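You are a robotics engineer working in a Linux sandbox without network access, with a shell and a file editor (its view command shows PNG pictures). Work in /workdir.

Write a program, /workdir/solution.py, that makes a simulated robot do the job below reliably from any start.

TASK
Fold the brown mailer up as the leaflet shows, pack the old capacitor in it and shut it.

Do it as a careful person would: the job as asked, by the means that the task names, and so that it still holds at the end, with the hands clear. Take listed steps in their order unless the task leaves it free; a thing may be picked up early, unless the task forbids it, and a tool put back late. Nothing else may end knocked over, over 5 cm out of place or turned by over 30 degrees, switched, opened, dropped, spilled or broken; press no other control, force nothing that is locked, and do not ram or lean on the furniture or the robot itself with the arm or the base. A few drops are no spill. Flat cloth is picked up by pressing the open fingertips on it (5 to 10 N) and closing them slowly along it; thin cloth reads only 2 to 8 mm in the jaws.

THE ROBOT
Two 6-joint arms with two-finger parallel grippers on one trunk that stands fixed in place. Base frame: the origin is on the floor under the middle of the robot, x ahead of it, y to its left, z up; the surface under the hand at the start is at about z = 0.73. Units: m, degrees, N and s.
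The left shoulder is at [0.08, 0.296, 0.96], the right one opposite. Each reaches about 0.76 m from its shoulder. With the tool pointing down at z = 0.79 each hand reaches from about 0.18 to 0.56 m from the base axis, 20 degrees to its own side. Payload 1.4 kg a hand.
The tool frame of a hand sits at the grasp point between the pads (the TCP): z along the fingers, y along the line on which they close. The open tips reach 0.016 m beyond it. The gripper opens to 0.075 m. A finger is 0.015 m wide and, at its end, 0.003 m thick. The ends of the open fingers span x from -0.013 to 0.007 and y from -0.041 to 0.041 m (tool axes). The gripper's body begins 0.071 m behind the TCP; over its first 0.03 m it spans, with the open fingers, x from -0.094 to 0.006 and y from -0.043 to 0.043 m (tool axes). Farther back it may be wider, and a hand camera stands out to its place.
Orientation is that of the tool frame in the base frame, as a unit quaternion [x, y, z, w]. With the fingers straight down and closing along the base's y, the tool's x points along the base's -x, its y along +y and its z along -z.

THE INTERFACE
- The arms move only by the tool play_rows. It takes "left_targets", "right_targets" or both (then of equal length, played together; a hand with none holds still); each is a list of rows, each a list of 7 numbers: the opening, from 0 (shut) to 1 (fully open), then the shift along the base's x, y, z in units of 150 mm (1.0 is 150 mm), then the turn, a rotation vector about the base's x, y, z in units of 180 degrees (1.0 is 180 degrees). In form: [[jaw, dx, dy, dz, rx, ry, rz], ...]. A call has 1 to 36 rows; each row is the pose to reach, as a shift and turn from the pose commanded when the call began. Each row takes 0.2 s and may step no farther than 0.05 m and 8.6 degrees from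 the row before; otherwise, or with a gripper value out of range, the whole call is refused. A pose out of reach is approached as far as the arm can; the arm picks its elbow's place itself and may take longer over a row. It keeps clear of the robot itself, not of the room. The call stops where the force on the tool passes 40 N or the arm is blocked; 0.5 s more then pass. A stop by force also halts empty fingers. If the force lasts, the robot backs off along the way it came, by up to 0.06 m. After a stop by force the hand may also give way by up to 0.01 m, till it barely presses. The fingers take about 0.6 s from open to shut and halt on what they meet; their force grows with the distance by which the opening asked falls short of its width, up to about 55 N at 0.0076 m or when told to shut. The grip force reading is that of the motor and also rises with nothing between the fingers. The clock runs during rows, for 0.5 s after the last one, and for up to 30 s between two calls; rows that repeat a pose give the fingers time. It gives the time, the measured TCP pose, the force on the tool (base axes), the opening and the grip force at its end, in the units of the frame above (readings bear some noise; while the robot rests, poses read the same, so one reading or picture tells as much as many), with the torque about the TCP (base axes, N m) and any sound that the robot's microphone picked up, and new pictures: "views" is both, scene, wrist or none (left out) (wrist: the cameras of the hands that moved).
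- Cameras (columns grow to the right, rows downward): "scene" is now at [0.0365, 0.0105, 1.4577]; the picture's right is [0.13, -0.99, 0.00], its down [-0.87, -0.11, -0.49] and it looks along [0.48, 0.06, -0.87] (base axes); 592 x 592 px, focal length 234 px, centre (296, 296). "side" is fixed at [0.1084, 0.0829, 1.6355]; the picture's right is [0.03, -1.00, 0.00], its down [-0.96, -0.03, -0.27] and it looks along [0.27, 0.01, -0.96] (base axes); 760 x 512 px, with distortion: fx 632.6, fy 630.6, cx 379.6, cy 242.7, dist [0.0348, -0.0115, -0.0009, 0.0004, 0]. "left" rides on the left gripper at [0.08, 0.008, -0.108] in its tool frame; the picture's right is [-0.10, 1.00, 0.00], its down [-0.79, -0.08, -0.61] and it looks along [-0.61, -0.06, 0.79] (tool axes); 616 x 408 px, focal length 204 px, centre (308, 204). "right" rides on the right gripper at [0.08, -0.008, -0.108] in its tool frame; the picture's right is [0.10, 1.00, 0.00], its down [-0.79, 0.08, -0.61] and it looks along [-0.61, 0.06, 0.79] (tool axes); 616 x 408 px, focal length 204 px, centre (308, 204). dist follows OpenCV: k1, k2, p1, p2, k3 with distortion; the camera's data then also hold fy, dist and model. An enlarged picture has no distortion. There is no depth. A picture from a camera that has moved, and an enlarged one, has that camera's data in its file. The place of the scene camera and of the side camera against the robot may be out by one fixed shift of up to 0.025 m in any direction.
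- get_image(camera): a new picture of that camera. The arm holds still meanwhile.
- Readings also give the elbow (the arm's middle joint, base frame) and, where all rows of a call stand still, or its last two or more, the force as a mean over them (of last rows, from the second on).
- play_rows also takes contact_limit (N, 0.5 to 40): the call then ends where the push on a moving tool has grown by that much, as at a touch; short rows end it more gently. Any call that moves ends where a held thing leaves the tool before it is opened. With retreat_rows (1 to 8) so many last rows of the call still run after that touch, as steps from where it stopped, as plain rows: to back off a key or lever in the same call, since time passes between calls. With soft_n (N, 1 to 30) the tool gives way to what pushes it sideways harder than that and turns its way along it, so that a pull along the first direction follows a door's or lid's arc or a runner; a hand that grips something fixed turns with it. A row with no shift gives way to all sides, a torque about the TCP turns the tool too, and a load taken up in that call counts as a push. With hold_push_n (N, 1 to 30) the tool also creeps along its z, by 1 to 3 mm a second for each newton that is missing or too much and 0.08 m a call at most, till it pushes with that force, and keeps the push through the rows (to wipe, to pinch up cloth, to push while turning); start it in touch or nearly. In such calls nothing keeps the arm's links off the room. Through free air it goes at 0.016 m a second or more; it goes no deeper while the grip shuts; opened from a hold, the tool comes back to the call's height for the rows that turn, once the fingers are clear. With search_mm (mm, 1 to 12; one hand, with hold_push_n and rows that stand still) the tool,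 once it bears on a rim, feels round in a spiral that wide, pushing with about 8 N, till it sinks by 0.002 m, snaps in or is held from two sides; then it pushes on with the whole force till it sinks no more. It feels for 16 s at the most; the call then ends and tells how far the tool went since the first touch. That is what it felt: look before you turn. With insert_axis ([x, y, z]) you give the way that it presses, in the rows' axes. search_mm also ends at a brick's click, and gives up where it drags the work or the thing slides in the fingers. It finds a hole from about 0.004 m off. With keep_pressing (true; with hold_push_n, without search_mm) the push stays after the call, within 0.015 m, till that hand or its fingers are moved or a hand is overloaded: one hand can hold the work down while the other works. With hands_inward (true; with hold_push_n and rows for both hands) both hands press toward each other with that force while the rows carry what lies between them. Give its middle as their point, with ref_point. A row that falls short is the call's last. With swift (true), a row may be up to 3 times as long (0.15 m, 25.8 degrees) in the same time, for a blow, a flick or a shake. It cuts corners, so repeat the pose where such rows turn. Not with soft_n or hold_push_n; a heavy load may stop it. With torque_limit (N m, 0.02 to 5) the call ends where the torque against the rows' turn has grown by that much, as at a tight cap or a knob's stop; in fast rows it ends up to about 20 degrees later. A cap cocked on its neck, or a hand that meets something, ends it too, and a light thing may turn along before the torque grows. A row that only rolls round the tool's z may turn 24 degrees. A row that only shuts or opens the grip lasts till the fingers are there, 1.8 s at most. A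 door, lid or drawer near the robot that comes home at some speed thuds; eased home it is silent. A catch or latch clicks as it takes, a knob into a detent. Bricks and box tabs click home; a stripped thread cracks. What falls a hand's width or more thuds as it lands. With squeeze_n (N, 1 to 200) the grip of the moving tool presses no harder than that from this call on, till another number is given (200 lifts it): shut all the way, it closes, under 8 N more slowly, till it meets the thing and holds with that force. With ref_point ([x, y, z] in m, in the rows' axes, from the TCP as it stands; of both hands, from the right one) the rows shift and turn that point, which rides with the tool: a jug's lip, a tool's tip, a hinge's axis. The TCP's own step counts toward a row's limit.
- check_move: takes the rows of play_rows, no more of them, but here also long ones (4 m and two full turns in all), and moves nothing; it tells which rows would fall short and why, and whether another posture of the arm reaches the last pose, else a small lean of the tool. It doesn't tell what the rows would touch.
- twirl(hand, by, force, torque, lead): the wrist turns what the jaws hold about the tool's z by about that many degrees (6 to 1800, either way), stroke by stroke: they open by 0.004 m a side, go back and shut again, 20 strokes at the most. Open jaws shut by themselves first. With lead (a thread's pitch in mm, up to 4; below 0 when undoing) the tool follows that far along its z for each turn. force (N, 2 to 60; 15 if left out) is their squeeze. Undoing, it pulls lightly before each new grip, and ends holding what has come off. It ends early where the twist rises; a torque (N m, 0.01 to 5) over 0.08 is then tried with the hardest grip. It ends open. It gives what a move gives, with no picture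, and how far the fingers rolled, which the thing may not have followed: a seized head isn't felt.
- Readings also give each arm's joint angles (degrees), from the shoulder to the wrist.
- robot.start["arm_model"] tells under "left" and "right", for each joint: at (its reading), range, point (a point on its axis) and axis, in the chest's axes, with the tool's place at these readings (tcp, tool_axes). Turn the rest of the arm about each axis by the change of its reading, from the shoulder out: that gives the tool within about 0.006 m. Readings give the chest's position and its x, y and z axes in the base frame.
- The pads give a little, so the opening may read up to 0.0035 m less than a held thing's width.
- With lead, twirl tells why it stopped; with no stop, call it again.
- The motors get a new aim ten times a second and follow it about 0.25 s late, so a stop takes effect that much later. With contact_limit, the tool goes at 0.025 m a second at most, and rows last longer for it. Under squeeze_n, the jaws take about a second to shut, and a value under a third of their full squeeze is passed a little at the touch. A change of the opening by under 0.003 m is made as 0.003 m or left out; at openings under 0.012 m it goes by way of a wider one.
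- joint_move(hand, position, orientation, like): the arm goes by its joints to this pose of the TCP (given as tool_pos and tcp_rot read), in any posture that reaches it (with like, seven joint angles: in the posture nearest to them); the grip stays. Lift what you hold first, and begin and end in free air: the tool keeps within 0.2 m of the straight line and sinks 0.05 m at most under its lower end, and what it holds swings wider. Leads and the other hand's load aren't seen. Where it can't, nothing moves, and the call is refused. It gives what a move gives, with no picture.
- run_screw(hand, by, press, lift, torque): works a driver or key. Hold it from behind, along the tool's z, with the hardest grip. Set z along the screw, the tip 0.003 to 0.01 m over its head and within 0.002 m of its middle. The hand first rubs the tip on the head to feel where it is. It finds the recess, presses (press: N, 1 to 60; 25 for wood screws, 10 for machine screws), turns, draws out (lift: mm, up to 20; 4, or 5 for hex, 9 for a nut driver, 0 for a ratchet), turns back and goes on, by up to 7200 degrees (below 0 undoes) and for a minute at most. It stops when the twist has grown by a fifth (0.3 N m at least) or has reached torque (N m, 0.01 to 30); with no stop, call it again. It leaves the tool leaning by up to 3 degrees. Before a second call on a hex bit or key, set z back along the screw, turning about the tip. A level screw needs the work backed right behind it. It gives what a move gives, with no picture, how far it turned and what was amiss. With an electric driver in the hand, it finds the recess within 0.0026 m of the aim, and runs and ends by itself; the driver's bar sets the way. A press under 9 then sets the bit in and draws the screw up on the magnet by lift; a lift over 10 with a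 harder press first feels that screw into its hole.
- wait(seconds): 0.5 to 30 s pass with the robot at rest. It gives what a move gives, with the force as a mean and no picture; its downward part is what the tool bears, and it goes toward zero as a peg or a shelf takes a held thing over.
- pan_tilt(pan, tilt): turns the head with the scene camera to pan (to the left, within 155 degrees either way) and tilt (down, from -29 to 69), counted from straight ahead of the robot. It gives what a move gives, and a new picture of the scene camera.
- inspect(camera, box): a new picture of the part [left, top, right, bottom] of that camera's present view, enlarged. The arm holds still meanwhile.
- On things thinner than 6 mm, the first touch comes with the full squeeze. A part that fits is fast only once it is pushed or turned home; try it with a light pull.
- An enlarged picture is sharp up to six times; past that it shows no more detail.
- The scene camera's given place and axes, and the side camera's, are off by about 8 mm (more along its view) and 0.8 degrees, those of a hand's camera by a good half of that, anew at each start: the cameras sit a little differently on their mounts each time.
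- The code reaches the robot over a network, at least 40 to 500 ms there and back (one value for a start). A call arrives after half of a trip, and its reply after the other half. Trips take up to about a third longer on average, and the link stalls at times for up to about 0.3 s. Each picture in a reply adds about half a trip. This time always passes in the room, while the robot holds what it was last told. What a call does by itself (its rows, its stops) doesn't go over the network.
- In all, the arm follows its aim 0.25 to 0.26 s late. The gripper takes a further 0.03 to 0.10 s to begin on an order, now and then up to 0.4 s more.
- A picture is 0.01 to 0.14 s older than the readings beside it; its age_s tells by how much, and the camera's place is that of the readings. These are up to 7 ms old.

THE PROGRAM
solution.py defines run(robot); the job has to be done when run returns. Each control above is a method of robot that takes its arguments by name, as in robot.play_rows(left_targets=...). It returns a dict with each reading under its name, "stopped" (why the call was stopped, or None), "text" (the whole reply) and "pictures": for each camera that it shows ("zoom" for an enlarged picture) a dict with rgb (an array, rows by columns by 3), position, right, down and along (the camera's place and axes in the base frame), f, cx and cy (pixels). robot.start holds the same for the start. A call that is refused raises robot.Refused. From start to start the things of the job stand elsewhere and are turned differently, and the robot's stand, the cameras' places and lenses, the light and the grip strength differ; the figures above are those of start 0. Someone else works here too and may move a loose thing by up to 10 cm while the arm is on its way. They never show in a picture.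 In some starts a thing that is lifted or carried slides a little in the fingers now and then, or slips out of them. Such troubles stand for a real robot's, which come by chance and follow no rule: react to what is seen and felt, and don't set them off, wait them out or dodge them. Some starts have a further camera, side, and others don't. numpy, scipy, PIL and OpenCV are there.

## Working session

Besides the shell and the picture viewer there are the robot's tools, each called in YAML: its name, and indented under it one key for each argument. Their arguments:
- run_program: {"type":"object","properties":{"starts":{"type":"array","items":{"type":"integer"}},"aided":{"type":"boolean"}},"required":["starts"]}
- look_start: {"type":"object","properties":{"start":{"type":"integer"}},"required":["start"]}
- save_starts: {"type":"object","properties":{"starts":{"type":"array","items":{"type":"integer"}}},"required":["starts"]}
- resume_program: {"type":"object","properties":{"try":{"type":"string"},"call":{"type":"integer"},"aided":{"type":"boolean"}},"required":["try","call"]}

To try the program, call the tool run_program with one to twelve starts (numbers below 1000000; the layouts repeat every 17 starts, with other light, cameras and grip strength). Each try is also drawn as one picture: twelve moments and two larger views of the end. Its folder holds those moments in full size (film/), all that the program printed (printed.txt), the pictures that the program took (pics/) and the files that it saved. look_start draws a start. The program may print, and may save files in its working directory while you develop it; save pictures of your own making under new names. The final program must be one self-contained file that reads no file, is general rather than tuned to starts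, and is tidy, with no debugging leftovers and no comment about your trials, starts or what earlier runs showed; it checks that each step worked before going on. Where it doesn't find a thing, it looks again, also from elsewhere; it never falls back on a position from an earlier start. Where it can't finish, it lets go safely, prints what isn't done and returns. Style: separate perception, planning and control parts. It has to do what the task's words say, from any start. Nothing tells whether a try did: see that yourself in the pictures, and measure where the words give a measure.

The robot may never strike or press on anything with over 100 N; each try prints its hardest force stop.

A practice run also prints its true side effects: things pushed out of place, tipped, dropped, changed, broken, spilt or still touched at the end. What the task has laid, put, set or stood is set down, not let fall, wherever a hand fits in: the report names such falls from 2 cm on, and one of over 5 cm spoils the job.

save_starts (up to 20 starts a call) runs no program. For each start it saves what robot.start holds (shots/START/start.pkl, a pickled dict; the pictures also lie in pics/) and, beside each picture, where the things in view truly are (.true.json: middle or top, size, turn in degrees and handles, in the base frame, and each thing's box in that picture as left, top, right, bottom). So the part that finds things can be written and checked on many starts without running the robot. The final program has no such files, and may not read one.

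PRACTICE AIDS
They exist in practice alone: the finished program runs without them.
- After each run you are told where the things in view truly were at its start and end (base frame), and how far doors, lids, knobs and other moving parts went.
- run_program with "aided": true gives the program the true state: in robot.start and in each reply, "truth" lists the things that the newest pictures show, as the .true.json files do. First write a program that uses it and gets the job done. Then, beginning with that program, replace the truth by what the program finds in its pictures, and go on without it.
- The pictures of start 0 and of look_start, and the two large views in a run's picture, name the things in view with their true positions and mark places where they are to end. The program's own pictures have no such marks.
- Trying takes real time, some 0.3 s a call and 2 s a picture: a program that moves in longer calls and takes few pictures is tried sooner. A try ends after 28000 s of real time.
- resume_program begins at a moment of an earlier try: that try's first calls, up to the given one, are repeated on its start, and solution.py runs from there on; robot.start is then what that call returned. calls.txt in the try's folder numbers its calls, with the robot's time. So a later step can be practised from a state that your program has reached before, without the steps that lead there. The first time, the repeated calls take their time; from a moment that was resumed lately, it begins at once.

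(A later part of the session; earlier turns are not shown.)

```bash
cd /workdir; cat b.sh; cat dev/core.py dev/box.py
```

```text
cd /workdir; ./mk.sh core box see survey plan shape crease slide push can ops calib sense job dbg
import copy, re
from collections import Counter
from itertools import permutations, product
import numpy as np, cv2
from scipy.optimize import least_squares
from scipy.spatial import cKDTree
from scipy.spatial.transform import Rotation
HANDS = ('left', 'right')
X, Y, UP = np.eye(3)
DOWN = np.diag([-1., 1, -1])
OPEN = 75.
def vec(*a): return np.array(a, float)
def sind(a): return np.sin(np.radians(a))
def cosd(a): return np.cos(np.radians(a))
def norm(v): return float(np.linalg.norm(v))
def spin(a, t):
    x, y, z = a; c, s = np.cos(t), np.sin(t); C = 1 - c
    return np.array([[c+x*x*C, x*y*C-z*s, x*z*C+y*s], [x*y*C+z*s, c+y*y*C, y*z*C-x*s], [x*z*C-y*s, y*z*C+x*s, c+z*z*C]])
def expm(v):
    t = norm(v); return np.eye(3) if t < 1e-12 else spin(np.asarray(v) / t, t)
def logm(R):
    v = vec(R[2, 1]-R[1, 2], R[0, 2]-R[2, 0], R[1, 0]-R[0, 1]) / 2; s = norm(v); c = (np.trace(R) - 1) / 2
    if s < 1e-4 and c < 0: return Rotation.from_matrix(R).as_rotvec()
    return v if s < 1e-9 else v / s * np.arctan2(s, c)
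def Rx(d): return spin(X, np.radians(d))
def Ry(d): return spin(Y, np.radians(d))
def Rz(d): return spin(UP, np.radians(d))
def cross(a, b):
    return np.stack([a[..., 1]*b[..., 2]-a[..., 2]*b[..., 1], a[..., 2]*b[..., 0]-a[..., 0]*b[..., 2], a[..., 0]*b[..., 1]-a[..., 1]*b[..., 0]], -1)
def wrap(a): return (a + 180) % 360 - 180
def camera_of(pic): return np.array(pic['position']) * 1000, np.array([pic['right'], pic['down'], pic['along']]).T
class Failed(Exception): pass
def need(ok, what):
    if not ok: raise Failed(what)
class Chain:
    USED = [0, 1, 3, 4, 5, 6]
    def __init__(s, start, h):
        m = start['arm_model'][h]; U = s.USED
        o = vec(0, 0, round(start['chest position'][2], 3))
        s.at = np.radians(m['at'])[U]; s.lim = np.radians(m['range'])[U]
        s.pt = (np.array(m['point'])[U] + o) * 1000; s.ax = np.array(m['axis'])[U]; s.ax /= np.linalg.norm(s.ax, axis=1)[:, None]
        s.tcp = (np.array(m['tcp']) + o) * 1000
        u, _, vt = np.linalg.svd(np.array(m['tool_axes']).T); s.R = u @ vt
    def moved(s, shift, tilt):
        K = copy.copy(s); Q = expm(tilt); foot = s.pt[0]
        K.pt = foot + shift + (s.pt - foot) @ Q.T; K.tcp = foot + shift + Q @ (s.tcp - foot); K.ax = s.ax @ Q.T; K.R = Q @ s.R; return K
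    def links(s, q):
        R = np.eye(3); t = np.zeros(3); P = []; A = []
        for i in range(6):
            P.append(R @ s.pt[i] + t); A.append(R @ s.ax[i])
            Ri = spin(s.ax[i], q[i] - s.at[i]); t = t + R @ (s.pt[i] - Ri @ s.pt[i]); R = R @ Ri
        return R @ s.tcp + t, R @ s.R, np.array(P), np.array(A)
    def fk(s, q): return s.links(q)[:2]
    def fk_many(s, Q):
        R = np.eye(3); t = np.zeros((3, 1))
        for i in range(6):
            Ri = Rotation.from_rotvec((Q[:, i:i + 1] - s.at[i]) * s.ax[i]).as_matrix(); t = t + R @ (s.pt[i] - Ri @ s.pt[i])[..., None]; R = R @ Ri
        return R @ s.tcp + t[..., 0], R @ s.R
    def ik(s, p, R, q, it=40, clip=True):
        q = np.array(q, float)
        for _ in range(it):
            p1, R1, P, A = s.links(q); e = np.r_[p - p1, 200 * logm(R @ R1.T)]
            if norm(e) < 0.02: break
            J = np.vstack([cross(A, p1 - P).T, 200 * A.T])
            d = np.linalg.solve(J.T @ J + 10 * np.eye(6), J.T @ e)
            q = q + d * min(1, 0.5 / np.abs(d).max())
            if clip: q = np.clip(q, s.lim[:, 0], s.lim[:, 1])
        return q, norm(e)
class Key:
    """p: where the tool point `at` (x, side, z) is to be; side -1/+1 is a finger's inner face, 0 the middle"""
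    def __init__(s, p=None, R=None, w=None, F=None, at=None, M=None, bite=0.):
        s.p = None if p is None else np.asarray(p, float); s.R = R; s.w = w; s.F = None if F is None else np.asarray(F, float); s.at = at
        s.M = None if M is None else np.asarray(M, float); s.bite = bite
    def offset(s, at=None):
        x, side, z = at or s.at; return vec(x, side * s.w / 2, z)
    def tcp(s): return s.p - s.R @ s.offset()
    def point(s, at): return s.tcp() + s.R @ s.offset(at)
TIP = (0, 0, 16)
ZERO = np.zeros(3)
def fill(start, keys, step=25, turn=6):
    out = []; a = start
    for k in keys:
        at = k.at or a.at; p0 = a.point(at)
        b = Key(p0 if k.p is None else k.p, a.R if k.R is None else k.R, a.w if k.w is None else k.w, a.F if k.F is None else k.F, at, a.M if k.M is None else k.M, k.bite)
        v = logm(b.R @ a.R.T)
        n = int(np.ceil(max(1, norm(b.p - p0) / step, np.degrees(norm(v)) / turn, norm(b.F - a.F) / 4, abs(b.w - a.w) / (step * 2)) - 1e-6))
        for t in np.arange(1, n + 1) / n:
            out.append(Key(p0 + (b.p - p0) * t, expm(v * t) @ a.R, a.w + (b.w - a.w) * t, a.F + (b.F - a.F) * t, at, a.M + (b.M - a.M) * t, b.bite))
        a = b
    return out
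class Arm:
    KP = vec(80, 80, 80, 10, 10, 10); FLEX = np.radians([.08, .08, .08, .65, .65, .65]); BIAS = np.radians([0, -.12, 0, 0, 0, 0])
    PLAY = np.radians([.17, 0, 0, 0, 0, 0])
    def __init__(s, start, h):
        s.h = h; s.drawn = Chain(start, h); s.adrift = False; s.read(start); s.jaw = min(OPEN, s.opening)
        p, R = s.drawn.fk(s.q); pos, axes = camera_of(start['pictures'][h]); s.mount = (pos - p) @ R, R.T @ axes
        s.correct(np.zeros(17)); s.reach = Reach(s); s.resync()
    def correct(s, errors):
        """take on the errors of the joints' zeros (6), the foot's place (3) and tilt (2), the camera's place (3) and turn (3)"""
        s.off = np.radians(errors[:6]); s.K = s.drawn.moved(errors[6:9], np.radians([*errors[9:11], 0]))
        s.eye = s.mount[0] + errors[11:14]; s.eye_axes = expm(np.radians(errors[14:])) @ s.mount[1]
    def read(s, r):
        h = s.h
        s.q = s.drawn.ik(np.array(r[h + '_tool_pos']) * 1000, Rotation.from_quat(r[h + '_tcp_rot']).as_matrix(), np.radians(r[h + '_joint angles'])[Chain.USED], it=3, clip=False)[0]
        s.opening = r[h + '_opening'] * 1000
    def joints_of(s, pic):
        """the joints' readings when a picture was taken, less their play"""
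        pos, axes = camera_of(pic); R = axes @ s.mount[1].T
        return s.drawn.ik(pos - R @ s.mount[0], R, s.q, clip=False)[0] - s.PLAY * s.slip
    def camera(s, q):
        p, R = s.K.fk(q + s.off); return p + R @ s.eye, R @ s.eye_axes
    def resync(s):
        s.qc = s.q.copy(); s.goal = s.q + s.off; s.slip = np.zeros(6); p, R = s.K.fk(s.goal); s.key = Key(p, R, s.jaw, ZERO, (0, 0, 0), ZERO)
    def inward(s, p):
        d = (s.K.pt[0] - p) * vec(1, 1, 0); return .7 * (d / norm(d) + UP)
    def lead(s, r):
        """how far the joints' aim lies ahead of them, told by the motors' force reading"""
        p, R, P, A = s.K.links(s.q)
        return -(cross(A, p - P) @ r[s.h + '_wrist_force'] / 1000 + A @ r[s.h + '_ft_torque']) / s.KP
    def torque(s): return s.KP * (s.qc - s.q - s.BIAS)
    def joints(s): return s.q + s.off - s.FLEX * s.torque() - s.PLAY * np.tanh(s.torque() / .2)
    def now(s):
        p, R = s.K.fk(s.joints()); return Key(p, R, s.opening, ZERO, (0, 0, 0), ZERO)
    def band(s, p):
        return np.radians([.3, .6 + 3e-3 * (np.hypot(*(p - s.K.pt[0])[:2]) - 330), .55, .45, .5, .5])
    def force(s, at=TIP):
        p, R, P, A = s.K.links(s.joints()); wt = 1 / (s.band(p) * s.KP)
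        return np.linalg.lstsq(cross(A, s.now().point(at) - P) / 1000 * wt[:, None], s.torque() * wt, rcond=None)[0]
    def commands(s, rows):
        out = []; q = s.goal; slip = s.slip
        for k in rows:
            q1, e = s.K.ik(k.tcp(), k.R, q, clip=False)
            dq = q1 - q; slip = slip + (np.sign(dq) - slip) * np.minimum(1, abs(dq) / np.radians(0.15)); q = q1
            p, R, P, A = s.K.links(q); tau = (cross(A, k.p - P) @ k.F + (0 if k.M is None else A @ k.M)) / 1000
            give = tau * (1 / s.KP + s.FLEX); tau = tau / max(1, norm(give @ cross(A, k.p - P)) / 188, np.degrees(abs(give).max()) / 24)
            lead = s.band(p) * slip + tau / s.KP; qc = q - s.off + s.BIAS + lead + tau * s.FLEX + s.PLAY * np.tanh(lead * s.KP / .2)
            if e > 1 or (qc < s.K.lim[:, 0]).any() or (qc > s.K.lim[:, 1]).any(): raise Failed(f'the {s.h} hand cannot reach {k.p.round()}')
            out.append((qc, q, slip, k))
        return out
class Frame:
    def __init__(s, t=ZERO, yaw=0.): s.t = np.asarray(t, float); s.yaw = yaw; s.R = Rz(yaw)
    def out(s, p): return s.t + np.asarray(p, float) @ s.R.T
    def into(s, p): return (np.asarray(p, float) - s.t) @ s.R
    def inverse(s): return Frame(s.into(ZERO), -s.yaw)
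    def key(s, k):
        f = lambda v: None if v is None else s.R @ v
        return Key(None if k.p is None else s.out(k.p), f(k.R), k.w, f(k.F), k.at, f(k.M), k.bite)
class Bot:
    """the robot's two arms; keys are given in the mailer's frame f"""
    def __init__(s, robot):
        s.r = robot; s.last = {}; s.A = {h: Arm(robot.start, h) for h in HANDS}; s.f = Frame(); s.pics = {}; s.note(robot.start)
        s.angles = dict.fromkeys(CREASES, 0.); s.loose = set(); s.can = s.lay = None; s.packed = False; s.room = Room(); s.lookouts = {}; s.head = s.stations = None; s.busy = 'right'; s.held = None; s.mishaps = []; s.slips = Counter()
    def note(s, r):
        s.last = {**s.last, **r}; s.pics.update(r.get('pictures') or {})
        if 'left_joint angles' in r:
            for a in s.A.values(): a.read(r)
        return r
    def call(s, tool, **args):
        try: return s.note(getattr(s.r, tool)(**args))
        except s.r.Refused as why: raise Failed(f'{tool} was refused: {why}')
    def jm(s, h, p, R):
        """move by the joints, which also tells the arm's aim anew"""
        a = s.A[h]; q, _ = a.K.ik(np.asarray(p, float), R, a.goal); pc, Rc = a.drawn.fk(q - a.off)
        r = s.call('joint_move', hand=h, position=(pc / 1000).tolist(), orientation=Rotation.from_matrix(Rc).as_quat().tolist(), like=np.insert(np.degrees(q - a.off), 2, 0).tolist())
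        a.adrift = False; a.qc = q - a.off; a.slip = np.tanh((a.qc - a.q) * a.KP / .2); a.goal = q; a.key = Key(p, R, a.jaw, ZERO, (0, 0, 0), ZERO)
        if r['stopped']: s.regain(); raise Failed(r['stopped'])
    def regain(s):
        """a stop halts both arms: learn where their aims have been left"""
        r = s.call('wait', seconds=.5)
        for a in s.A.values(): a.resync(); a.qc = a.q + a.lead(r); a.adrift = True
    def send(s, C, **kw):
        n = max(map(len, C.values())); todo = [{h: v[min(i, len(v) - 1)] for h, v in C.items()} for i in range(n)]; heard = ''
        for _ in range(n + 20):
            if not todo: break
            prev = {h: s.A[h].qc for h in C}; batch = []
            while todo and len(batch) < 36:
                row = todo[0]; big = 0
                for h in C:
                    (p0, R0), (p1, R1) = s.A[h].drawn.fk(prev[h]), s.A[h].drawn.fk(row[h][0])
                    big = max(big, norm(p1 - p0) / 48, np.degrees(norm(logm(R1 @ R0.T))) / 8.3)
                if big > 1: row = {h: (prev[h] + (row[h][0] - prev[h]) / np.ceil(big * 1.1),) + row[h][1:] for h in C}
                else: todo.pop(0)
                batch.append(row); prev = {h: row[h][0] for h in C}
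            args = {}
            for h in C:
                a = s.A[h]; p0, R0 = a.drawn.fk(a.qc); args[h + '_targets'] = rows = []
                for row in batch:
                    p, R = a.drawn.fk(row[h][0]); k = row[h][3]
                    rows.append([float(np.clip((k.w - k.bite) / OPEN, 0, 1))] + np.r_[(p - p0) / 150, logm(R @ R0.T) / np.pi].tolist())
            r = s.call('play_rows', **args, **kw); heard += r['text']; done = len(batch)
            if r['stopped'] and (m := re.search(r'row (\d+)', r['stopped'])): done = int(m.group(1))
            for h in C:
                a = s.A[h]; a.qc, a.goal, a.slip, a.key = batch[done - 1][h]; a.jaw = a.key.w
            if r['stopped'] and 'left the tool' in r['stopped']:
                C = {h: (a.qc, a.goal, a.slip, a.key) for h, a in s.A.items()}; todo = [{**C, **row} for row in batch[done - 1:] + todo]; s.regain(); debug('   (left the tool)')
            elif r['stopped'] or 'out of reach' in r['text']:
                s.regain(); raise Failed(r['stopped'] or re.search('.*out of reach.*', r['text'])[0])
        return heard
    def settle(s, h, tol=1.2, tries=2, gain=.9):
        """make up for what the arm falls short of its last key"""
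        a = s.A[h]
        for _ in range(tries):
            if norm(a.now().point(a.key.at) - a.key.p) < tol: break
            step = gain * (a.goal - a.joints()); s.send({h: [(a.qc + step, a.goal, a.slip, a.key)] * 2})
    def plan(s, h, keys, step=25, turn=6): return s.A[h].commands(fill(s.A[h].key, [s.f.key(k) for k in keys], step, turn))
    def go(s, h, *keys, step=25, turn=6, **kw): return s.send({h: s.plan(h, keys, step, turn)}, **kw)
    def tip(s, h, at=TIP): return s.f.into(s.A[h].now().point(at))
    def axes(s, h): return s.f.R.T @ s.A[h].now().R
def grip(head, lean=0., beta=0., flip=1):
    """jaws close along `head`; lean>0: the hand's top goes toward `head`; beta tilts it along the hinge"""
    return Rz(head) @ Ry(lean) @ Rx(beta) @ DOWN @ Rz(90 * flip)
TABLE = 730.
def mirrored(half): return half + [(-x, y) for x, y in half[::-1]]
def panel_table():
    """name -> (parent, point on the crease, direction from the crease into the panel, outline), all on the flat blank"""
    T = {'floor': (None, None, None, mirrored([(93.3, -54), (93.3, 54)])),
         'front': ('floor', (0, -54), (0, -1), mirrored([(0.1, -95), (5.5, -96.3), (9.3, -100), (10.6, -105.2), (90, -105.2), (90, -54)])),
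         'back': ('floor', (0, 54), (0, 1), mirrored([(90, 54), (90, 105)])),
         'lid': ('back', (0, 105), (0, 1), mirrored([(82.5, 105), (82.5, 209.8)])),
         'tuck': ('lid', (0, 209.8), (0, 1), mirrored([(78, 209.8), (78, 233), (76.3, 241.4), (71.6, 248.6), (64.4, 253.3), (56, 255)]))}
    ear = [(90, 57.5), (136, 57.5), (140, 62), (140, 88), (115.5, 102.3), (90, 103.5)]
    for s in (1, -1):
        for name, parent, x, pts in (
                ('front ear', 'front', 90, [(x, -y) for x, y in ear[::-1]]), ('back ear', 'back', 90, ear),
                ('outer', 'floor', 93.3, [(93.3, -55.5), (144.3, -55.5), (144.3, 55.5), (93.3, 55.5)]),
                ('top', ('outer', s), 144.3, [(144.3, -52), (151.2, -52), (151.2, 52), (144.3, 52)]),
                ('inner', ('top', s), 151.2, [(151.2, -52), (201, -49), (201, -38), (204, -37), (204, -20), (201, -19), (201, 19), (204, 20), (204, 37), (201, 38), (201, 49), (151.2, 52)]),
                ('wing', 'lid', 81.7, [(81.7, 108), (92, 110), (103.4, 119.1), (115.3, 134.7), (124.5, 152), (124.5, 188.7), (81.7, 203.9)])):
            T[name, s] = (parent, (s * x, 0), (s, 0), [(s * a, b) for a, b in pts][::s])
    return T
PANELS = panel_table()
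CREASES = [n for n in PANELS if n != 'floor']
def placements(angles):
    """name -> (R, t) that takes a flat-blank point (z = 0 at mid-thickness) into the box frame"""
    out = {}
    for name, (parent, at, way, _) in PANELS.items():
        if parent is None: out[name] = (np.eye(3), vec(0, 0, 1.5)); continue
        R, t = out[parent]; c = vec(*at, 0); Q = spin(vec(way[1], -way[0], 0), np.radians(angles.get(name, 0)))
        out[name] = (R @ Q, t + R @ (c - Q @ c))
    return out
def panel_cloud(outline, step=7):
    P = np.array(outline, float); pts = []
    for a, b in zip(P, np.roll(P, -1, 0)):
        n = int(np.ceil(norm(b - a) / step)); pts += [a + (b - a) * k / n for k in range(n)]
    lo, hi = P.min(0), P.max(0)
    pts += [(x, y) for x in np.arange(lo[0] + 6, hi[0], 12) for y in np.arange(lo[1] + 6, hi[1], 12) if cv2.pointPolygonTest(P.astype('f4'), (x, y), False) > 0]
    return np.c_[np.array(pts), np.zeros(len(pts))]
CLOUDS = {n: panel_cloud(v[3]) for n, v in PANELS.items()}
def box_cloud(angles, names=None):
    return np.vstack([CLOUDS[n] @ R.T + t for n, (R, t) in placements(angles).items() if names is None or n in names])
def hand_gap(P, w, tip=-100.):
    """rough distance from points in the tool frame to the hand; fingers count only behind z = -tip"""
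    x, y, z = P[..., 0], abs(P[..., 1]), P[..., 2]; u = 16 - z
    thick = np.minimum(3 + np.maximum(0.13 * u, 3.5 + 0.43 * (u - 27)), 25)
    side = np.maximum(7 + 0.8 * u, 48 + 1.84 * (u - 51))
    finger = np.max([x - 6, (-x - side) * np.where(u > 51, .48, .78), -x - 94, w / 2 - y, y - w / 2 - thick, -u, u - 87, tip - u], 0)
    body = np.max([x - 6, -x - 94, y - 47, z + 71, -z - 103], 0)
    motor = np.maximum(np.hypot(x + 44, y) - 36, np.maximum(z + 100, -z - 200))
    stalk = np.max([x - 90, -x, y - 14, z + 103, -z - 130], 0)
    camera = np.sqrt((x - 86) ** 2 + y ** 2 + (z + 116) ** 2) - 26
    return np.min([finger, body, motor, stalk, camera], 0)
def hand_balls():
    """(x, y, z, radius) that cover the hand behind the fingers"""
    B = [(x, y, -86, 17) for x in (-80, -44, -8) for y in (-33, 0, 33)] + [(-44, 0, z, 36) for z in (-125, -165)] + [(x, 0, -116, 14) for x in (15, 40, 60)] + [(86, 0, -116, 24)]
    return np.array(B + [(-8, 0, -15, 14), (-20, 0, -42, 26), (-65, 0, -62, 22)], float)
BALLS = hand_balls()
class Reach:
    """closed-form kinematics for many poses at once"""
    def __init__(s, arm):
        K = arm.drawn; P, q = K.pt, K.at; s.base = vec(*P[0][:2], P[1][2]) + arm.K.pt[0] - P[0]; s.lim = np.degrees(K.lim + arm.off[:, None])
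        s.r0 = np.hypot(*(P[1] - P[0])[:2]); s.l1 = norm(P[2] - P[1]); s.l2 = norm(P[3] - P[2])
        W = P[4] + K.ax[4] * ((P[5] - P[4]) @ K.ax[4]); s.l3 = norm(W - P[3]); s.w = (W - K.tcp) @ K.R
        d = P[3] - P[2]; s.bend = q[1] + q[2] - np.arctan2(np.hypot(d[0], d[1]), d[2]); s.side = np.sign(K.ax[0][2])
    def solve(s, p, R):
        W = p + R @ s.w; d = W - s.base; q1 = np.arctan2(d[:, 1], d[:, 0]); o = 0 * q1
        r = np.stack([np.cos(q1), np.sin(q1), o], 1); t = np.stack([-np.sin(q1), np.cos(q1), o], 1); z = R[:, :, 2]
        phi = np.arctan2((z * r).sum(1), z[:, 2]) % (2 * np.pi); q5 = np.arccos(np.clip((z * t).sum(1), -1, 1))
        e = r * np.sin(phi)[:, None] + UP * np.cos(phi)[:, None]; x0 = r * np.cos(phi)[:, None] - UP * np.sin(phi)[:, None]
        q6 = np.arctan2((R[:, :, 0] * cross(z, x0)).sum(1), (R[:, :, 0] * x0).sum(1))
        J4 = W - s.l3 * e; a = ((J4 - s.base) * r).sum(1) - s.r0; b = J4[:, 2] - s.base[2]; D = np.hypot(a, b)
        g = np.arccos(np.clip((D ** 2 - s.l1 ** 2 - s.l2 ** 2) / (2 * s.l1 * s.l2), -1, 1))
        q2 = np.arctan2(a, b) - np.arctan2(s.l2 * np.sin(g), s.l1 + s.l2 * np.cos(g)); q3 = g + s.bend
        q = np.degrees(np.stack([s.side * q1, q2, q3, phi - q2 - q3, np.pi / 2 + s.side * (q5 - np.pi / 2), s.side * q6], 1))
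        margin = np.minimum(np.minimum(q - s.lim[:, 0], s.lim[:, 1] - q).min(1), (s.l1 + s.l2 - 12 - D) / 3)
        margin = np.minimum(margin, 68 - abs(q[:, 4] - 90))
        E = s.base + r * (s.r0 + s.l1 * np.sin(q2))[:, None] + UP * (s.l1 * np.cos(q2))[:, None]
        n = r * -np.cos(phi)[:, None] + UP * np.sin(phi)[:, None]
        arm = np.stack([E + (J4 - E) * k for k in (0, .25, .5, .75, 1)] + [W + 45 * n], 1)
        hand = p[:, None] + BALLS[:, :3] @ R.transpose(0, 2, 1)
        upper = np.stack([s.base + (E - s.base) * k for k in (0, .25, .5)], 1)
        margin = np.minimum(margin, ((np.linalg.norm(hand[:, :, None] - upper[:, None], axis=-1).min(2) - BALLS[:, 3]).min(1) - 88) / 2)
        return q, margin, np.concatenate([hand, arm], 1)
    def jacobian(s, q, p, R, tip):
        """the tip's speed for each joint"""
        a = np.radians(q[:, 0]) * s.side; q2 = np.radians(q[:, 1:2]); phi = np.radians(q[:, 1:4].sum(1))[:, None]
        r = np.stack([np.cos(a), np.sin(a), 0 * a], 1); t = cross(UP, r); W = p + R @ s.w; S = s.base + s.r0 * r
        e = r * np.sin(phi) + UP * np.cos(phi); n = r * np.cos(phi) - UP * np.sin(phi)
        joints = [(s.base, s.side * UP), (S, t), (S + s.l1 * (r * np.sin(q2) + UP * np.cos(q2)), t), (W - s.l3 * e, t), (W, s.side * n), (W, s.side * R[:, :, 2])]
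        return np.stack([cross(axis, tip - point) for point, axis in joints], 1)
RADII = np.r_[BALLS[:, 3], 50, 45, 45, 42, 42, 38]
def poses(keys, frame):
    return frame.out(np.array([k.tcp() for k in keys])), frame.R @ np.array([k.R for k in keys])
def room_gap(room, C):
    """clearance of the arm's balls from the table, and from the robot's own platform and what stands about"""
    n = len(BALLS) - 3; table = (C[:, :n, 2] - RADII[:n]).min(1) - TABLE
    d = np.maximum(np.stack([C[..., 0] - 150, C[..., 2] - 895], -1), 0)
    return table, (np.minimum(np.linalg.norm(d, axis=-1), room.gap(C) + 15 + np.where(C[..., 1] > room.right, .3 * (C[..., 2] - TABLE), 0)) - RADII).min(1)
def arms_gap(A, B):
    return (np.linalg.norm(A[:, :, None] - B[:, None], axis=-1) - RADII[:, None] - RADII).min((1, 2))
```

```bash
cd /workdir; cat dev/ops.py
```

```text
class Push:
    """one hand (hold) presses the box on the table, the other goes through the stages; a stage is a list of (key, box angles)"""
    SQUEEZE = {'pinch': 30, 'squeeze': 50, 'clamp': 25, 'bend': 30}
    def __init__(s, hand, hold, angles): s.hand = hand; s.other = HANDS[hand == 'left']; s.hold = hold; s.angles = angles; s.stages = {}
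    def run(s, B):
        for stage in sorted(s.stages, key=lambda name: name != 'in'): s.play(B, stage)
    def keys(s, stage=None): return [key for name in ([stage] if stage else s.stages) for key, _ in s.stages[name]]
    def play(s, B, stage):
        squeeze = {'squeeze_n': s.SQUEEZE[stage]} if stage in s.SQUEEZE else {}
        for keys in [[key] for key in s.keys(stage)] if stage in ('press', 'crease') else [s.keys(stage)]:
            heard = B.go(s.hand, *keys, step=12, **squeeze); show(B, '   ' + stage, s.hand)
            if 'click' in heard and stage == 'press' and s.hold: return True
        if stage == 'pinch': shut_jaws(B, s.hand)
        if stage in ('in', 'push', 'shift') and norm(s.keys(stage)[-1].F) < 20: B.settle(s.hand)
    def add(s, stage, key, state): s.stages.setdefault(stage, []).append((key, {**s.angles, **state}))
    def touch(s, stage, state, panel, spot, R, force=0., gap=0., back=0., up=0., face=1):
        key = touch({**s.angles, **state}, panel, spot, R, force, gap, face); key.p = key.p - back * R[:, 2] + up * UP
        key.p[2] = max(key.p[2], 4 - (FINGERS @ R.T)[:, 2].min()); s.add(stage, key, state); return key
def steps(a, b, size): return np.linspace(a, b, int(abs(b - a) / size) + 2)[1:]
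def holder(pose, z, force, s=1):
    x, y, *tilt = pose; return press_key((s * x, y, z), blend([(0, *tilt)], 0, s), force)
HAND = {1: 'right', -1: 'left'}
TILTS = {
 'back': dict(x=-8, knots=[(0, 332, 41, 37), (46, 293, 33, 42), (90, 300, 25, 35), (155, 305, 25, 30)], hold=(-135, -20, 311, -16, -48)),
 'back ear': dict(knots=[(0, 230, 32, -24), (90, 269, 29, -43), (150, 255, 24, -50)], hold=(-34, -7, 175, -32, -6)),
 'front ear': dict(knots=[(0, 346, 26, -16), (90, 232, 27, -31), (150, 193, 28, 7)], hold=(-48, 17, 276, -10, -36)),
 'wing': dict(knots=[(0, 0, 50, 0), (90, 0, 50, 0), (150, 0, 50, 0)], hold=(0, 0, 195, -30, -30)),
 'fold tuck': dict(x=35, goal=106, knots=[(0, 76, 20, 0)], hold=(-85, -20, 0, -62, -20)),
 'shut': dict(x=0, flip=-1, knots=[(0, 0, 28, 0)])}
def raise_back(A, T, goal=164):
    """a fingertip under the tuck swings the lid up, slides down it onto the back wall and bends that over"""
    P = Push('right', holder(T['hold'], 3, 15), A); a = A['back']; rest = sprung(goal)
    def at(stage, t, lid, panel, y, force=0., slide=0., **kw):
        state = {'back': t, 'lid': lid, 'tuck': A['tuck'] + 3.3 * force * (panel == 'tuck')}; k = P.touch(stage, state, panel, (T['x'], y), blend(T['knots'], t), force, **kw)
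        k.F = k.F - slide * force * placements({**A, **state})[panel][0][:, 1]; return k
    out = lifted(at('lift', a, A['lid'], 'tuck', 242), 24, Y)
    P.add('in', lifted(out, 60, UP), {}); P.add('in', lifted(out, 8, UP), {}); P.add('in', out, {})
    for t in steps(min(a, 76), 88, 12): at('lift', t, min(14, A['lid'] + t - a), 'tuck', 242, 2.3 * min(1, .5 + (t - a) / 30))
    for t, lid, force in ((74, 10, 1.5), (60, 6, .8), (46, 2, 0)): at('lift', t, lid, 'tuck', 242, force)
    for panel, y, gap in (('tuck', 242, 16), ('tuck', 214, 16), ('lid', 200, 12), ('lid', 195, 0)): at('shift', 46, 2, panel, y, gap=gap)
    for t, lid, y, force, slide in ((60, 6, 195, 1, 0), (74, 10, 195, 2, 0), (88, 9, 165, 3.4, .55), (100, 8, 135, 4, .55), (112, 5, 114, 5.3, .55)): at('push', t, lid, 'lid', y, force, slide)
    for t, y, force, slide in ((124, 99, 7, .55), (140, 97, 9, .2)): at('push', t, 3, 'back', y, force, slide)
    for t, force in ((152, 12), (160, 16), (goal, 20), (goal, 22)): at('crease', t, min(3, 152 - t), 'back', 97, force)
    for t in steps(goal, rest + 8, 20): at('out', t, 3, 'back', 97, 7 * (t - rest) / (goal - rest))
    at('out', rest, 4, 'back', 96, gap=18); at('out', rest, 4, 'back', 96, gap=25, back=70)
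    return P
def fold_ear(A, name, T, goal=152):
    """a fingertip swings an ear round its upright crease"""
    kind, s = name; a = A[name]; rest = sprung(goal) + 3; P = Push(HAND[s], holder(T['hold'], 3, 14, s), A)
    def at(stage, t, load=0., **kw): P.touch(stage, {name: t}, name, (s * 129, 72 if kind == 'back ear' else -72), blend(T['knots'], t, s), 2 * load, **kw)
    at('in', a, gap=12, back=65); at('in', a, gap=12); at('in', a)
    for t in steps(a, goal, 15): at('push', t, min(1, .4 + (t - a) / 40))
    for t in steps(goal, rest, 20): at('out', t, .8 * (t - rest) / (goal - rest))
    at('out', rest, gap=12); at('out', rest, gap=12, back=65)
    return P
class FoldWing(Push):
    """one finger passes behind the lid, the other swings the wing round; then the jaws crease it against the lid"""
    def __init__(s, A, side, T):
        super().__init__(HAND[side], holder(T['hold'], 35, 19, side), A); s.s = side; s.knots = np.array(T['knots'], float); s.start = a = A['wing', side]
        for gap, back in ((12, 50), (12, 0), (2, 0)): s.add('in', *s.arc(a, gap=gap, back=back))
        for t in steps(a, 90, 15): s.add('swing', *s.arc(t, 4.5))
        for key in s.onward(5): s.add('push', *key)
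        for w in (22, 14, 14, 14): s.add('clamp', *s.at(160, 42, -2, w))
        for wing, w in ((155, 22), (145, 29), (135, 35), (122, 41), (105, 46), (90, 50), (88, 58), (88, 70)): s.add('out', *s.at(wing, 42, -3 - (w > 55) * 6, w))
        s.add('out', *s.at(88, 80, -10, 70)); s.add('out', *s.at(88, 100, -10, 70, back=30))
    def at(s, wing, x, depth, w, force=(0, 0), finger=-1, back=0., give=0.):
        """key and state for the front (1) or rear (-1) finger at x and a depth before the lid, which has given way by some degrees"""
        state = {('wing', s.s): wing, 'lid': s.angles['lid'] + give}; Q, t = placements({**s.angles, **state})['lid']
        yaw, lean, twist = [np.interp(wing, s.knots[:, 0], s.knots[:, i]) for i in (1, 2, 3)]; R = Rx(twist) @ Rz(s.s * yaw / 2) @ aim(90 + 90 * s.s, s.s * lean, 0)
        return Key(t + Q @ vec(s.s * x, 152, depth) - back * R[:, 2], R, w, Q @ vec(-s.s * force[0], 0, force[1]), (6, -finger * np.sign(R[1, 1]), 16), ZERO), state
    def arc(s, t, force=0., gap=0., back=0.):
        r = 29 - 4 * t / 90; load = min(1, .4 + (t - s.start) / 40) * (force > 0); off = 1.5 + gap
        return s.at(t, 81.7 + r * cosd(t) + off * sind(t), r * sind(t) - off * cosd(t) - 3, 40, force * load * vec(sind(t), cosd(t)), 1, back, 7 * load * cosd(t))
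    def onward(s, force): return [s.at(wing, x, -4, w, (force, 0)) for wing, x, w in ((110, 72, 35), (128, 60, 33), (140, 48, 31), (142, 42, 30))]
    def run(s, B):
        s.play(B, 'in'); force = 4.2
        for t in steps(s.start, 90, 15):
            for _ in range(3):
                key = s.arc(t, force)[0]; B.go(s.hand, key, step=12); lag = (key.p - B.tip(s.hand, key.at)) @ key.F / norm(key.F); show(B, f'   swing {t:.0f} {force:.1f}', s.hand)
                force = np.clip(force + np.clip(.13 * lag, -.8, 1.2), 2.5, 10)
                if lag < 7: break
        s.stages['push'] = s.onward(np.clip(force, 4.5, 8))
        for stage in ('push', 'clamp', 'out'): s.play(B, stage)
def nudge(A, wall, s=1, goal=85):
    """a fingertip sets a wall just short of upright: the front wall itself, the back wall by a wing of the lid"""
    P = Push(HAND[s], side_hold(s), A); a = A[wall]; face = 1 if a < goal else -1
    panel, spot, force, R = (('wing', s), (s * 108, 166), .7, aim(90 + s * 177, s * 44, -4)) if wall == 'back' else ('front', (s * 62, -94), 1.2, aim(90 + s * 250, s * 32, -18))
    def at(stage, t, force=0., **kw): P.touch(stage, {wall: t}, panel, spot, R, force, face=face, **kw)
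    at('in', a, gap=13, back=65); at('in', a, gap=13); at('push', a, gap=3); at('push', goal, force * (face > 0)); at('push', goal, force * (face > 0))
    at('out', goal, gap=15); at('out', goal, gap=15, back=65)
    return P
def side_hold(s): return holder((-30, -9, 266, -21, -28), 3, 16, s)
def far_hold(A, s):
    if A['outer', -s] < 75: return holder((-116, -12, 270, -20, -27), 3, 16, s)
    return ridge_hold(s, -85, -20, 0, -62, -25)
def ridge_hold(s, x, y, roll, lean, tilt):
    R = across(s, lean, roll, tilt); return Key(vec(x * s, y, 59) + 12 * R[:, 2], R, 0., -18 * UP, TIP, ZERO)
def side_names(s): return [(n, s) for n in ('outer', 'top', 'inner')]
def across(s, lean, roll=0., tilt=-28): return Ry(s * lean) @ aim(270 + s * roll, 0, tilt)
def raise_side(A, s):
    """the jaws take the curled inner wall and stand the outer wall up by it"""
    P = Push(HAND[s], side_hold(s), A); outer, top, inner = side_names(s); a = A[outer]; curl = A[top] + A[inner]; first = max(55, a + curl + 15)
    def at(stage, o, slope, force=0., w=0.):
        state = {outer: o, inner: slope - o - A[top]}; Q, t = placements({**A, **state})[inner]
        key = Key(t + Q @ vec(s * 176, -8, 0), across(s, 90 - slope, 0, -32), w, force * vec(-s * sind(o), 0, cosd(o)), TIP, ZERO); P.add(stage, key, state); return key
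    Q, t = placements(A)[inner]; edge = t + Q @ vec(s * 204, -8, 0); R = across(s, 90 - first, 0, -32)
    low = vec(edge[0] + s * 10, -8, max(6, edge[2] - 22)); ready = Key(low + OPEN / 2 * vec(-s * sind(first), 0, cosd(first)), R, OPEN, ZERO, TIP, ZERO)
    for up in (70, 10, 0): P.add('in', lifted(ready, up, UP), {})
    for _ in range(3): at('pinch', a, first)
    for o in steps(a, 93, 15): at('push', o, first + (100 - first) * (o - a) / (93 - a), 2.6)
    at('out', 70, (150 + curl) / 2, 1); at('out', 50, 50 + curl); P.add('out', lifted(at('out', 50, 50 + curl, w=30), 55), {outer: 48})
    return P
class RollSide(Push):
    """the inner finger rolls the side over the ears and holds it there, while the outer finger swings onto the ridge and presses the tabs home"""
    W = 50.; R = 30; CREASE = vec(91, 0, 58); Y = -11; TILT = -30; SLOPES = (205, 214, 224, 240)
    def __init__(s, A, side):
        super().__init__(HAND[side], side_hold(side), A); s.s = side; outer, top, inner = s.names = side_names(side); s.far = far_hold(A, side)
        s.at = (6, -side * np.sign(across(side, 0)[0, 1]), 16)
        if A[top] + A[inner] < 85: s.push_inner_wall(A)
        else: s.push_outer_wall(A)
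        for slope in s.SLOPES: s.add('wipe', s.wipe(slope, 6), {outer: 90, top: 15, inner: slope - 105})
        for x, z, lean, w in ((76, 34, 3, 22), (81, 33, 0, 15), (81, 33, 0, 15), (81, 33, 0, 15)): s.add('squeeze', s.pinch(x, z, lean, w, 3), {outer: 90, top: 50, inner: 125})
        s.finish(85, 34)
    def push_inner_wall(s, A):
        outer, top, inner = s.names; a = A[outer]; curl = A[inner]; firm = curl + .7 * min(curl * .67 + 11, 35)
        def at(stage, o, t, i, lean, force=0., **kw):
            k = s.touch(stage, {outer: o, top: t, inner: i}, inner, (s.s * (151 + s.R), s.Y + 5), across(s.s, lean), force, **kw)
            k.w = s.W; k.at = (0,) + s.at[1:]; slope = o + t + i; k.F = k.F + np.interp(slope, (120, 170), (0, .45)) * force * vec(s.s * cosd(slope), 0, sind(slope))
        for gap, back in ((10, 50), (10, 0), (2, 0)): at('in', a, A[top], curl, 26, gap=gap, back=back)
        for o in steps(a, 90, 15): u = (o - a) / (90 - a); at('push', o, A[top] + 7 * u, curl + (firm - curl) * u, 26, u * 3.3)
        for i in steps(firm, max(90, firm + 5), 12): at('roll', 90, A[top] + 10, i, 22, 4.2)
    def push_outer_wall(s, A):
        """a side that has sprung back rolled up is stood up by the outer finger"""
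        outer = s.names[0]; a = min(A[outer], 80)
        def at(stage, o, lean, w, force=0., gap=0., back=0.):
            Q, t = placements({**A, outer: o})[outer]; R = across(s.s, lean)
            s.add(stage, Key(t + Q @ vec(s.s * 135, s.Y + 5, -1.5 - gap) - back * R[:, 2], R, w, force * Q[:, 2], (0, -s.at[1], 16), ZERO), {outer: o})
        for gap, back in ((12, 55), (12, 0), (2, 0)): at('in', a, 33, 62, gap=gap, back=back)
        for o in steps(a, 91, 12): at('push', o, 33, 62, 7 * (o - a) / (91 - a))
        for lean, w in ((20, 45), (10, 37), (2, 35)): at('roll', 91, lean, w, 7)
    def pinch(s, x, z, lean=0., w=12., force=0.): return Key(vec(s.s * x, s.Y, z), across(s.s, lean, 0, s.TILT), w, -force * UP, s.at, ZERO, w)
    def against(s, x, z, w, lean, roll=0., rise=0.): return Key(vec(s.s * x, s.Y, z), across(s.s, lean, roll, s.TILT), w, vec(7 * s.s, 0, rise), s.at, ZERO)
    def wipe(s, slope, force):
        along = vec(cosd(slope), 0, sind(slope)); normal = cross(along, Y); u = np.clip((slope - 190) / 50, 0, 1); m = vec(s.s, 1, 1)
        p = s.CREASE + s.R * along - 1.5 * normal + s.Y * Y
        return Key(p * m, across(s.s, 20 - 15 * u, 0, -28 + u * (s.TILT + 28)), s.W, force * (normal + np.interp(slope, (222, 240), (.5, .1)) * along) * m, s.at, ZERO)
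    def grip(s, B, z):
        """squeeze the doubled wall; gives the inner fingertip's place"""
        B.go(s.hand, *[s.pinch(83, z)] * 3, squeeze_n=50); shut_jaws(B, s.hand, 13); show(B, '   grip', s.hand); p = B.tip(s.hand, s.at); return abs(p[0]), p[2]
    def reseat(s, B, z):
        """slide the inner fingertip to half the wall's height, if it is far from there; gives its height"""
        for force in (3, 5):
            if 22.5 < z < 36: break
            B.go(s.hand, *[s.against(85, z, w, -4) for w in (12, 22, 22)], *[s.against(85, 27, 22, -4, rise=np.copysign(force, 27 - z))] * 2); show(B, '   reseat', s.hand)
            s.check(B); z = s.grip(B, 28)[1]
        return z
    def check(s, B): need(abs(B.tip(s.hand, s.at)[0]) < 108, 'the finger slipped off the side wall')
    def run(s, B):
        for stage in ('in', 'push', 'roll'): s.play(B, stage)
        for force in (6, 8):
            s.check(B); B.go(s.hand, *[s.wipe(slope, force) for slope in s.SLOPES], step=12); show(B, '   wipe', s.hand)
            s.check(B); s.play(B, 'squeeze'); shut_jaws(B, s.hand, 13); z = B.tip(s.hand, s.at)[2]
            if z < 41 and B.A[s.hand].opening < 16: break
        need(B.A[s.hand].opening < 16, 'the side wall did not roll up'); s.check(B); z = s.reseat(B, z)
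        B.go(s.hand, s.pinch(83, z, force=1)); let_go(B, s.other); hold_on(B, s.other, s.far)
        for _ in range(3):
            x, z = s.grip(B, np.clip(z, 29, 33)); z = s.reseat(B, z); s.finish(np.clip(x, 81, 89), z); s.play(B, 'open'); s.play(B, 'turn'); s.check(B)
            if s.play(B, 'press'): return s.play(B, 'out')
            B.go(s.hand, *s.keys('turn')[::-1], s.against(85, z, 30, -4), step=12); show(B, '   back', s.hand); s.check(B)
        loose = [s.wipe(slope, force) for slope, force in ((240, 4), (222, 2), (205, 0))]; B.go(s.hand, *loose, lifted(loose[-1], 90, vec(.5 * s.s, -.2, .85)), step=10)
        raise Failed('the tabs did not click')
    def finish(s, x, z):
        """the last stages, for the inner fingertip resting on the wall at x, z"""
        for stage in ('open', 'turn', 'press', 'out'): s.stages.pop(stage, None)
        shut = dict(zip(s.names, (90, 90, 90))); tip = (6, -s.at[1], 16); w = np.clip((64 - z) / sind(-s.TILT), 44, 70)
        for opening, lean in ((12, 0), (20, -3), (35, -8), (50, -12)): s.add('open', s.against(x, z, opening, lean), {})
        turn = np.degrees(np.arccos((6.5 + .1 * (63 - z)) / w))
        for u in (0, .33, .67, 1): last = s.against(x, z, w, -12 + 6 * u, turn * u); s.add('turn', last, shut)
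        spot = last.point(tip); lever = last.p - spot
        for z, side, force in ((59, 7, 2), (57, 5, 10), (55, 3, 20), (54, 2.5, 23), (54, 2, 26), (54, 3, 29), (54, 1.5, 30), (54, 4, 31), (54, 1, 31), (54, 3, 31), (54, .5, 31)):
            F = side * s.s * X; s.add('press', Key(vec(*spot[:2], z), last.R, w, F - force * UP, tip, cross(lever, F)), shut)
        for x, z in ((0, 54), (-8, 64), (-8, 125)): s.add('out', Key(vec(spot[0] + s.s * x, spot[1] - .5 * (z - 54), z), last.R, w, ZERO, tip, ZERO), shut)
def fold_tuck(A, T):
    """the jaws take the tuck from its free edge and bend it forward, tilting the lid back"""
    P = Push('right', ridge_hold(1, *T['hold']), A); _, slope, skew, _ = T['knots'][0]; a = A['tuck']; goal = T['goal']; rest = sprung(goal); lean = slope - goal
    def at(stage, lid, tuck, w=0., load=0., back=0.):
        state = {'lid': lid, 'tuck': tuck}; Q, t = placements({**A, **state})['tuck']; R = Q @ Rx(-90) @ aim(0, skew, 0); Q0 = placements({**A, **state})['lid'][0]
        P.add(stage, Key(t + Q @ vec(T['x'], 223, 0) - back * R[:, 2], R, w, -6.3 * load * Q0[:, 2], TIP, 340 * load * X), state)
    at('in', A['lid'], a, 60, back=60); at('in', A['lid'], a, 60)
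    for _ in range(3): at('pinch', A['lid'], a)
    for u in np.linspace(0, 1, 8)[1:]: at('push', A['lid'] + (lean - A['lid']) * u, a + (goal - a) * u, load=min(1, 3 * u))
    at('push', lean, goal, load=1)
    for u in (.7, .35, 0): at('out', lean * (.4 + .6 * u), rest + (goal - rest) * u, load=u)
    for back in (0, 0, 55): at('out', lean * .4, rest, 45, back=back)
    return P
def shut_lid(A, T):
    """the open jaws straddle the lid's front corner: one finger brings the lid down and steers the tuck in, the other presses the lid home"""
    P = Push('right', None, A); _, _, beta, _ = T['knots'][0]; start, rest = A['lid'], A['tuck']; r, a = 28, 55
    R = grip(90, 0, beta, T['flip']); edge = 6 if R[2, 0] < 0 else -7; side = np.sign(R[1, 1])
    def spots(lid, tuck):
        place = placements({**A, 'lid': lid, 'tuck': tuck}); (Q1, t1), (Q2, t2) = place['lid'], place['tuck']
        return t1 + Q1 @ vec(T['x'], 105 + a, -1.5), t2 + Q2 @ vec(T['x'], 209.8 + r, -1.5), Q1, Q2
    def span(lid, tuck): d = np.subtract(*spots(lid, tuck)[:2]); return -np.degrees(np.arctan2(d[2], d[1])), norm(d)
    def on_tuck(stage, lid, tuck, shut=0., press=0., pose=None, gap=0.):
        p1, p2, Q1, Q2 = spots(lid, tuck); lean, w = pose or span(lid, tuck); push = min(340, 7.3 * (tuck - rest)) / r
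        along = np.clip((shut - press * a - push * (r + 105 * cosd(tuck))) / (105 * sind(tuck)), -.4 * push, .4 * push); F1 = press * (Q1 @ vec(0, .3, 1))
        P.add(stage, Key(p2 - gap * Q2[:, 2], grip(90, lean, beta, T['flip']), w, F1 + Q2 @ vec(0, along, push), (edge, -side, 16), cross(p1 - p2, F1), push / 6 * (press > 0)), {'lid': lid, 'tuck': tuck})
    def on_lid(stage, lid, lean, w, press=0., gap=0.):
        p1, _, Q1, _ = spots(lid, 90); P.add(stage, Key(p1 - gap * Q1[:, 2], grip(90, lean, beta, T['flip']), w, press * Q1[:, 2], (edge, side, 16), ZERO), {'lid': lid, 'tuck': 177 - lid})
    lean, w = span(54, rest + 21); ahead = lambda lid: (lean - 10 - (52 - lid) / 2, w)
    for gap in (35, 12, 0): on_tuck('in', start, rest, pose=ahead(start), gap=gap)
    for lid in steps(start, 52, 12): u = min(1, (lid - start) / 20); on_tuck('push', lid, rest + 21 * u, 340 * u, pose=ahead(lid))
    for tuck, press in zip(np.linspace(rest + 21, 114, 5), (3, 6, 9, 11, 11)): on_tuck('bend', 54, tuck, 340, press)
    for lid in (58, 62, 66, 70): on_tuck('enter', lid, 114, 340, 11)
    lean, w = span(70, 114)
    for more, back, press in ((6, 0, 9), (14, 4, 8), (28, 8, 8)): on_lid('free', 71, lean + back, min(OPEN, w + more), press)
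    for lid, press in ((76, 12), (82, 14), (87, 16), (90, 20), (91, 24)): on_lid('press', lid, lean + 8, OPEN, press)
    for press, gap in ((10, 0), (0, 0), (0, 15), (0, 70)): on_lid('out', 90, lean + 8, OPEN, press, gap)
    return P
def press_lid(A):
    """a fingertip presses on the front of a lid that is nearly shut"""
    P = Push('right', None, A); R = aim(0, 20, 0)
    def at(stage, lid, force=0., **kw): P.touch(stage, {'lid': lid}, 'lid', (0, 190), R, force, **kw)
    at('in', A['lid'], gap=60); at('in', A['lid'], gap=8)
    for lid, force in ((A['lid'], 0), ((A['lid'] + 90) / 2, 8), (90, 14), (91, 22), (91, 22)): at('push', lid, force)
    at('out', 90, 8); at('out', 90); at('out', 90, gap=60)
    return P
def fitted(B, make, T, enough=5, tip=30):
    """the push with its hand tilts adapted to where the box stands"""
    P = make(T); meant = []; n = len(T['knots']); things = clutter(B) if not B.packed else ()
    clouds = [c[c[:, 2] > 4] for stage in P.stages.values() for c in (box_cloud(a) for _, a in stage)]; swept = np.vstack([c[i % 3::3] for i, c in enumerate(clouds[::2])])
    def margin(x):
        P = make({**T, 'knots': np.array(T['knots']) + np.c_[np.zeros(n), x[:n]], 'hold': np.array(T['hold']) + np.r_[0, 0, x[n]]}); keys = P.keys()
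        _, m, C = loaded(B.A[P.hand].reach, keys, B.f); _, mh, H = loaded(B.A[P.other].reach, [P.hold, lifted(P.hold, 60)], B.f); table, body = room_gap(B.room, np.vstack([C, H]))
        box = [hand_gap((c - k.tcp()) @ k.R, k.w, tip).min(initial=99) for k, c in zip(keys, clouds)] + [hand_gap((swept - P.hold.tcp()) @ P.hold.R, 0, 16).min()]
        box = 1.5 * np.array(box); meant.append(np.maximum(0, enough + 2 - box))
        S = np.r_[m, mh, table - 8, (body - 30) / 2, box + meant[0], (arms_gap(C, H[:1]) - 35) / 2]
        return -(np.maximum(0, enough + 2 - S) ** 2).sum() - .002 * ((x / (2, 1, 1)) ** 2).sum(), S.min(), P
    x = np.zeros((n + 1, 3)); best = first = margin(x)
    for size in (8, 8, 4, 4):
        for i in np.ndindex(*x.shape):
            for sign in (1, -1):
                if best[1] >= enough: break
                y = x.copy(); y[i] += sign * size * (2 if i[1] == 0 else 1); trial = margin(y)
                if trial[0] > best[0]: x, best = y, trial; break
    debug(f'  fitted {first[1]:.0f}->{best[1]:.0f}', x.astype(int).tolist() if x.any() else '')
    return best[2]
def hover(key): return lifted(key, 40, UP) if key.p[2] > 40 else lifted(key, 90)
def hold_on(B, h, key):
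    light = Key(key.p - 2 * UP, key.R, key.w, ZERO, key.at); way = UP if key.p[2] > 40 else None
    travel(B, h, hover(key)); B.go(h, lifted(key, 8, way), lifted(key, 3, way), light, key, step=15); show(B, '   hold', h)
def let_go(B, h):
    key = B.A[h].key; reach(B, h, lifted(key, 0), lifted(key, 90) if key.p[2] < TABLE + 40 else lifted(key, 40, UP))
def shut_jaws(B, h, most=8):
    for _ in range(5):
        if B.A[h].opening < most: return
        B.call('wait', seconds=.5)
def perform(B, P):
    debug_check(B, P); last = P.stages['out'][-1][1]; B.busy = P.hand
    B.loose = {name for stage in P.stages.values() for _, angles in stage for name in angles if abs(angles[name] - P.angles[name]) > 1}
    if P.hold: travel(B, P.other, hover(P.hold)); confirm(B); hold_on(B, P.other, P.hold); travel(B, P.hand, P.keys('in')[0])
    else: make_way(B, P.hand, [B.f.key(key) for key in P.keys()]); travel(B, P.hand, P.keys('in')[0]); confirm(B)
    P.run(B); B.angles = dict(last); home(B, P.hand)
    if P.hold: let_go(B, P.other)
```

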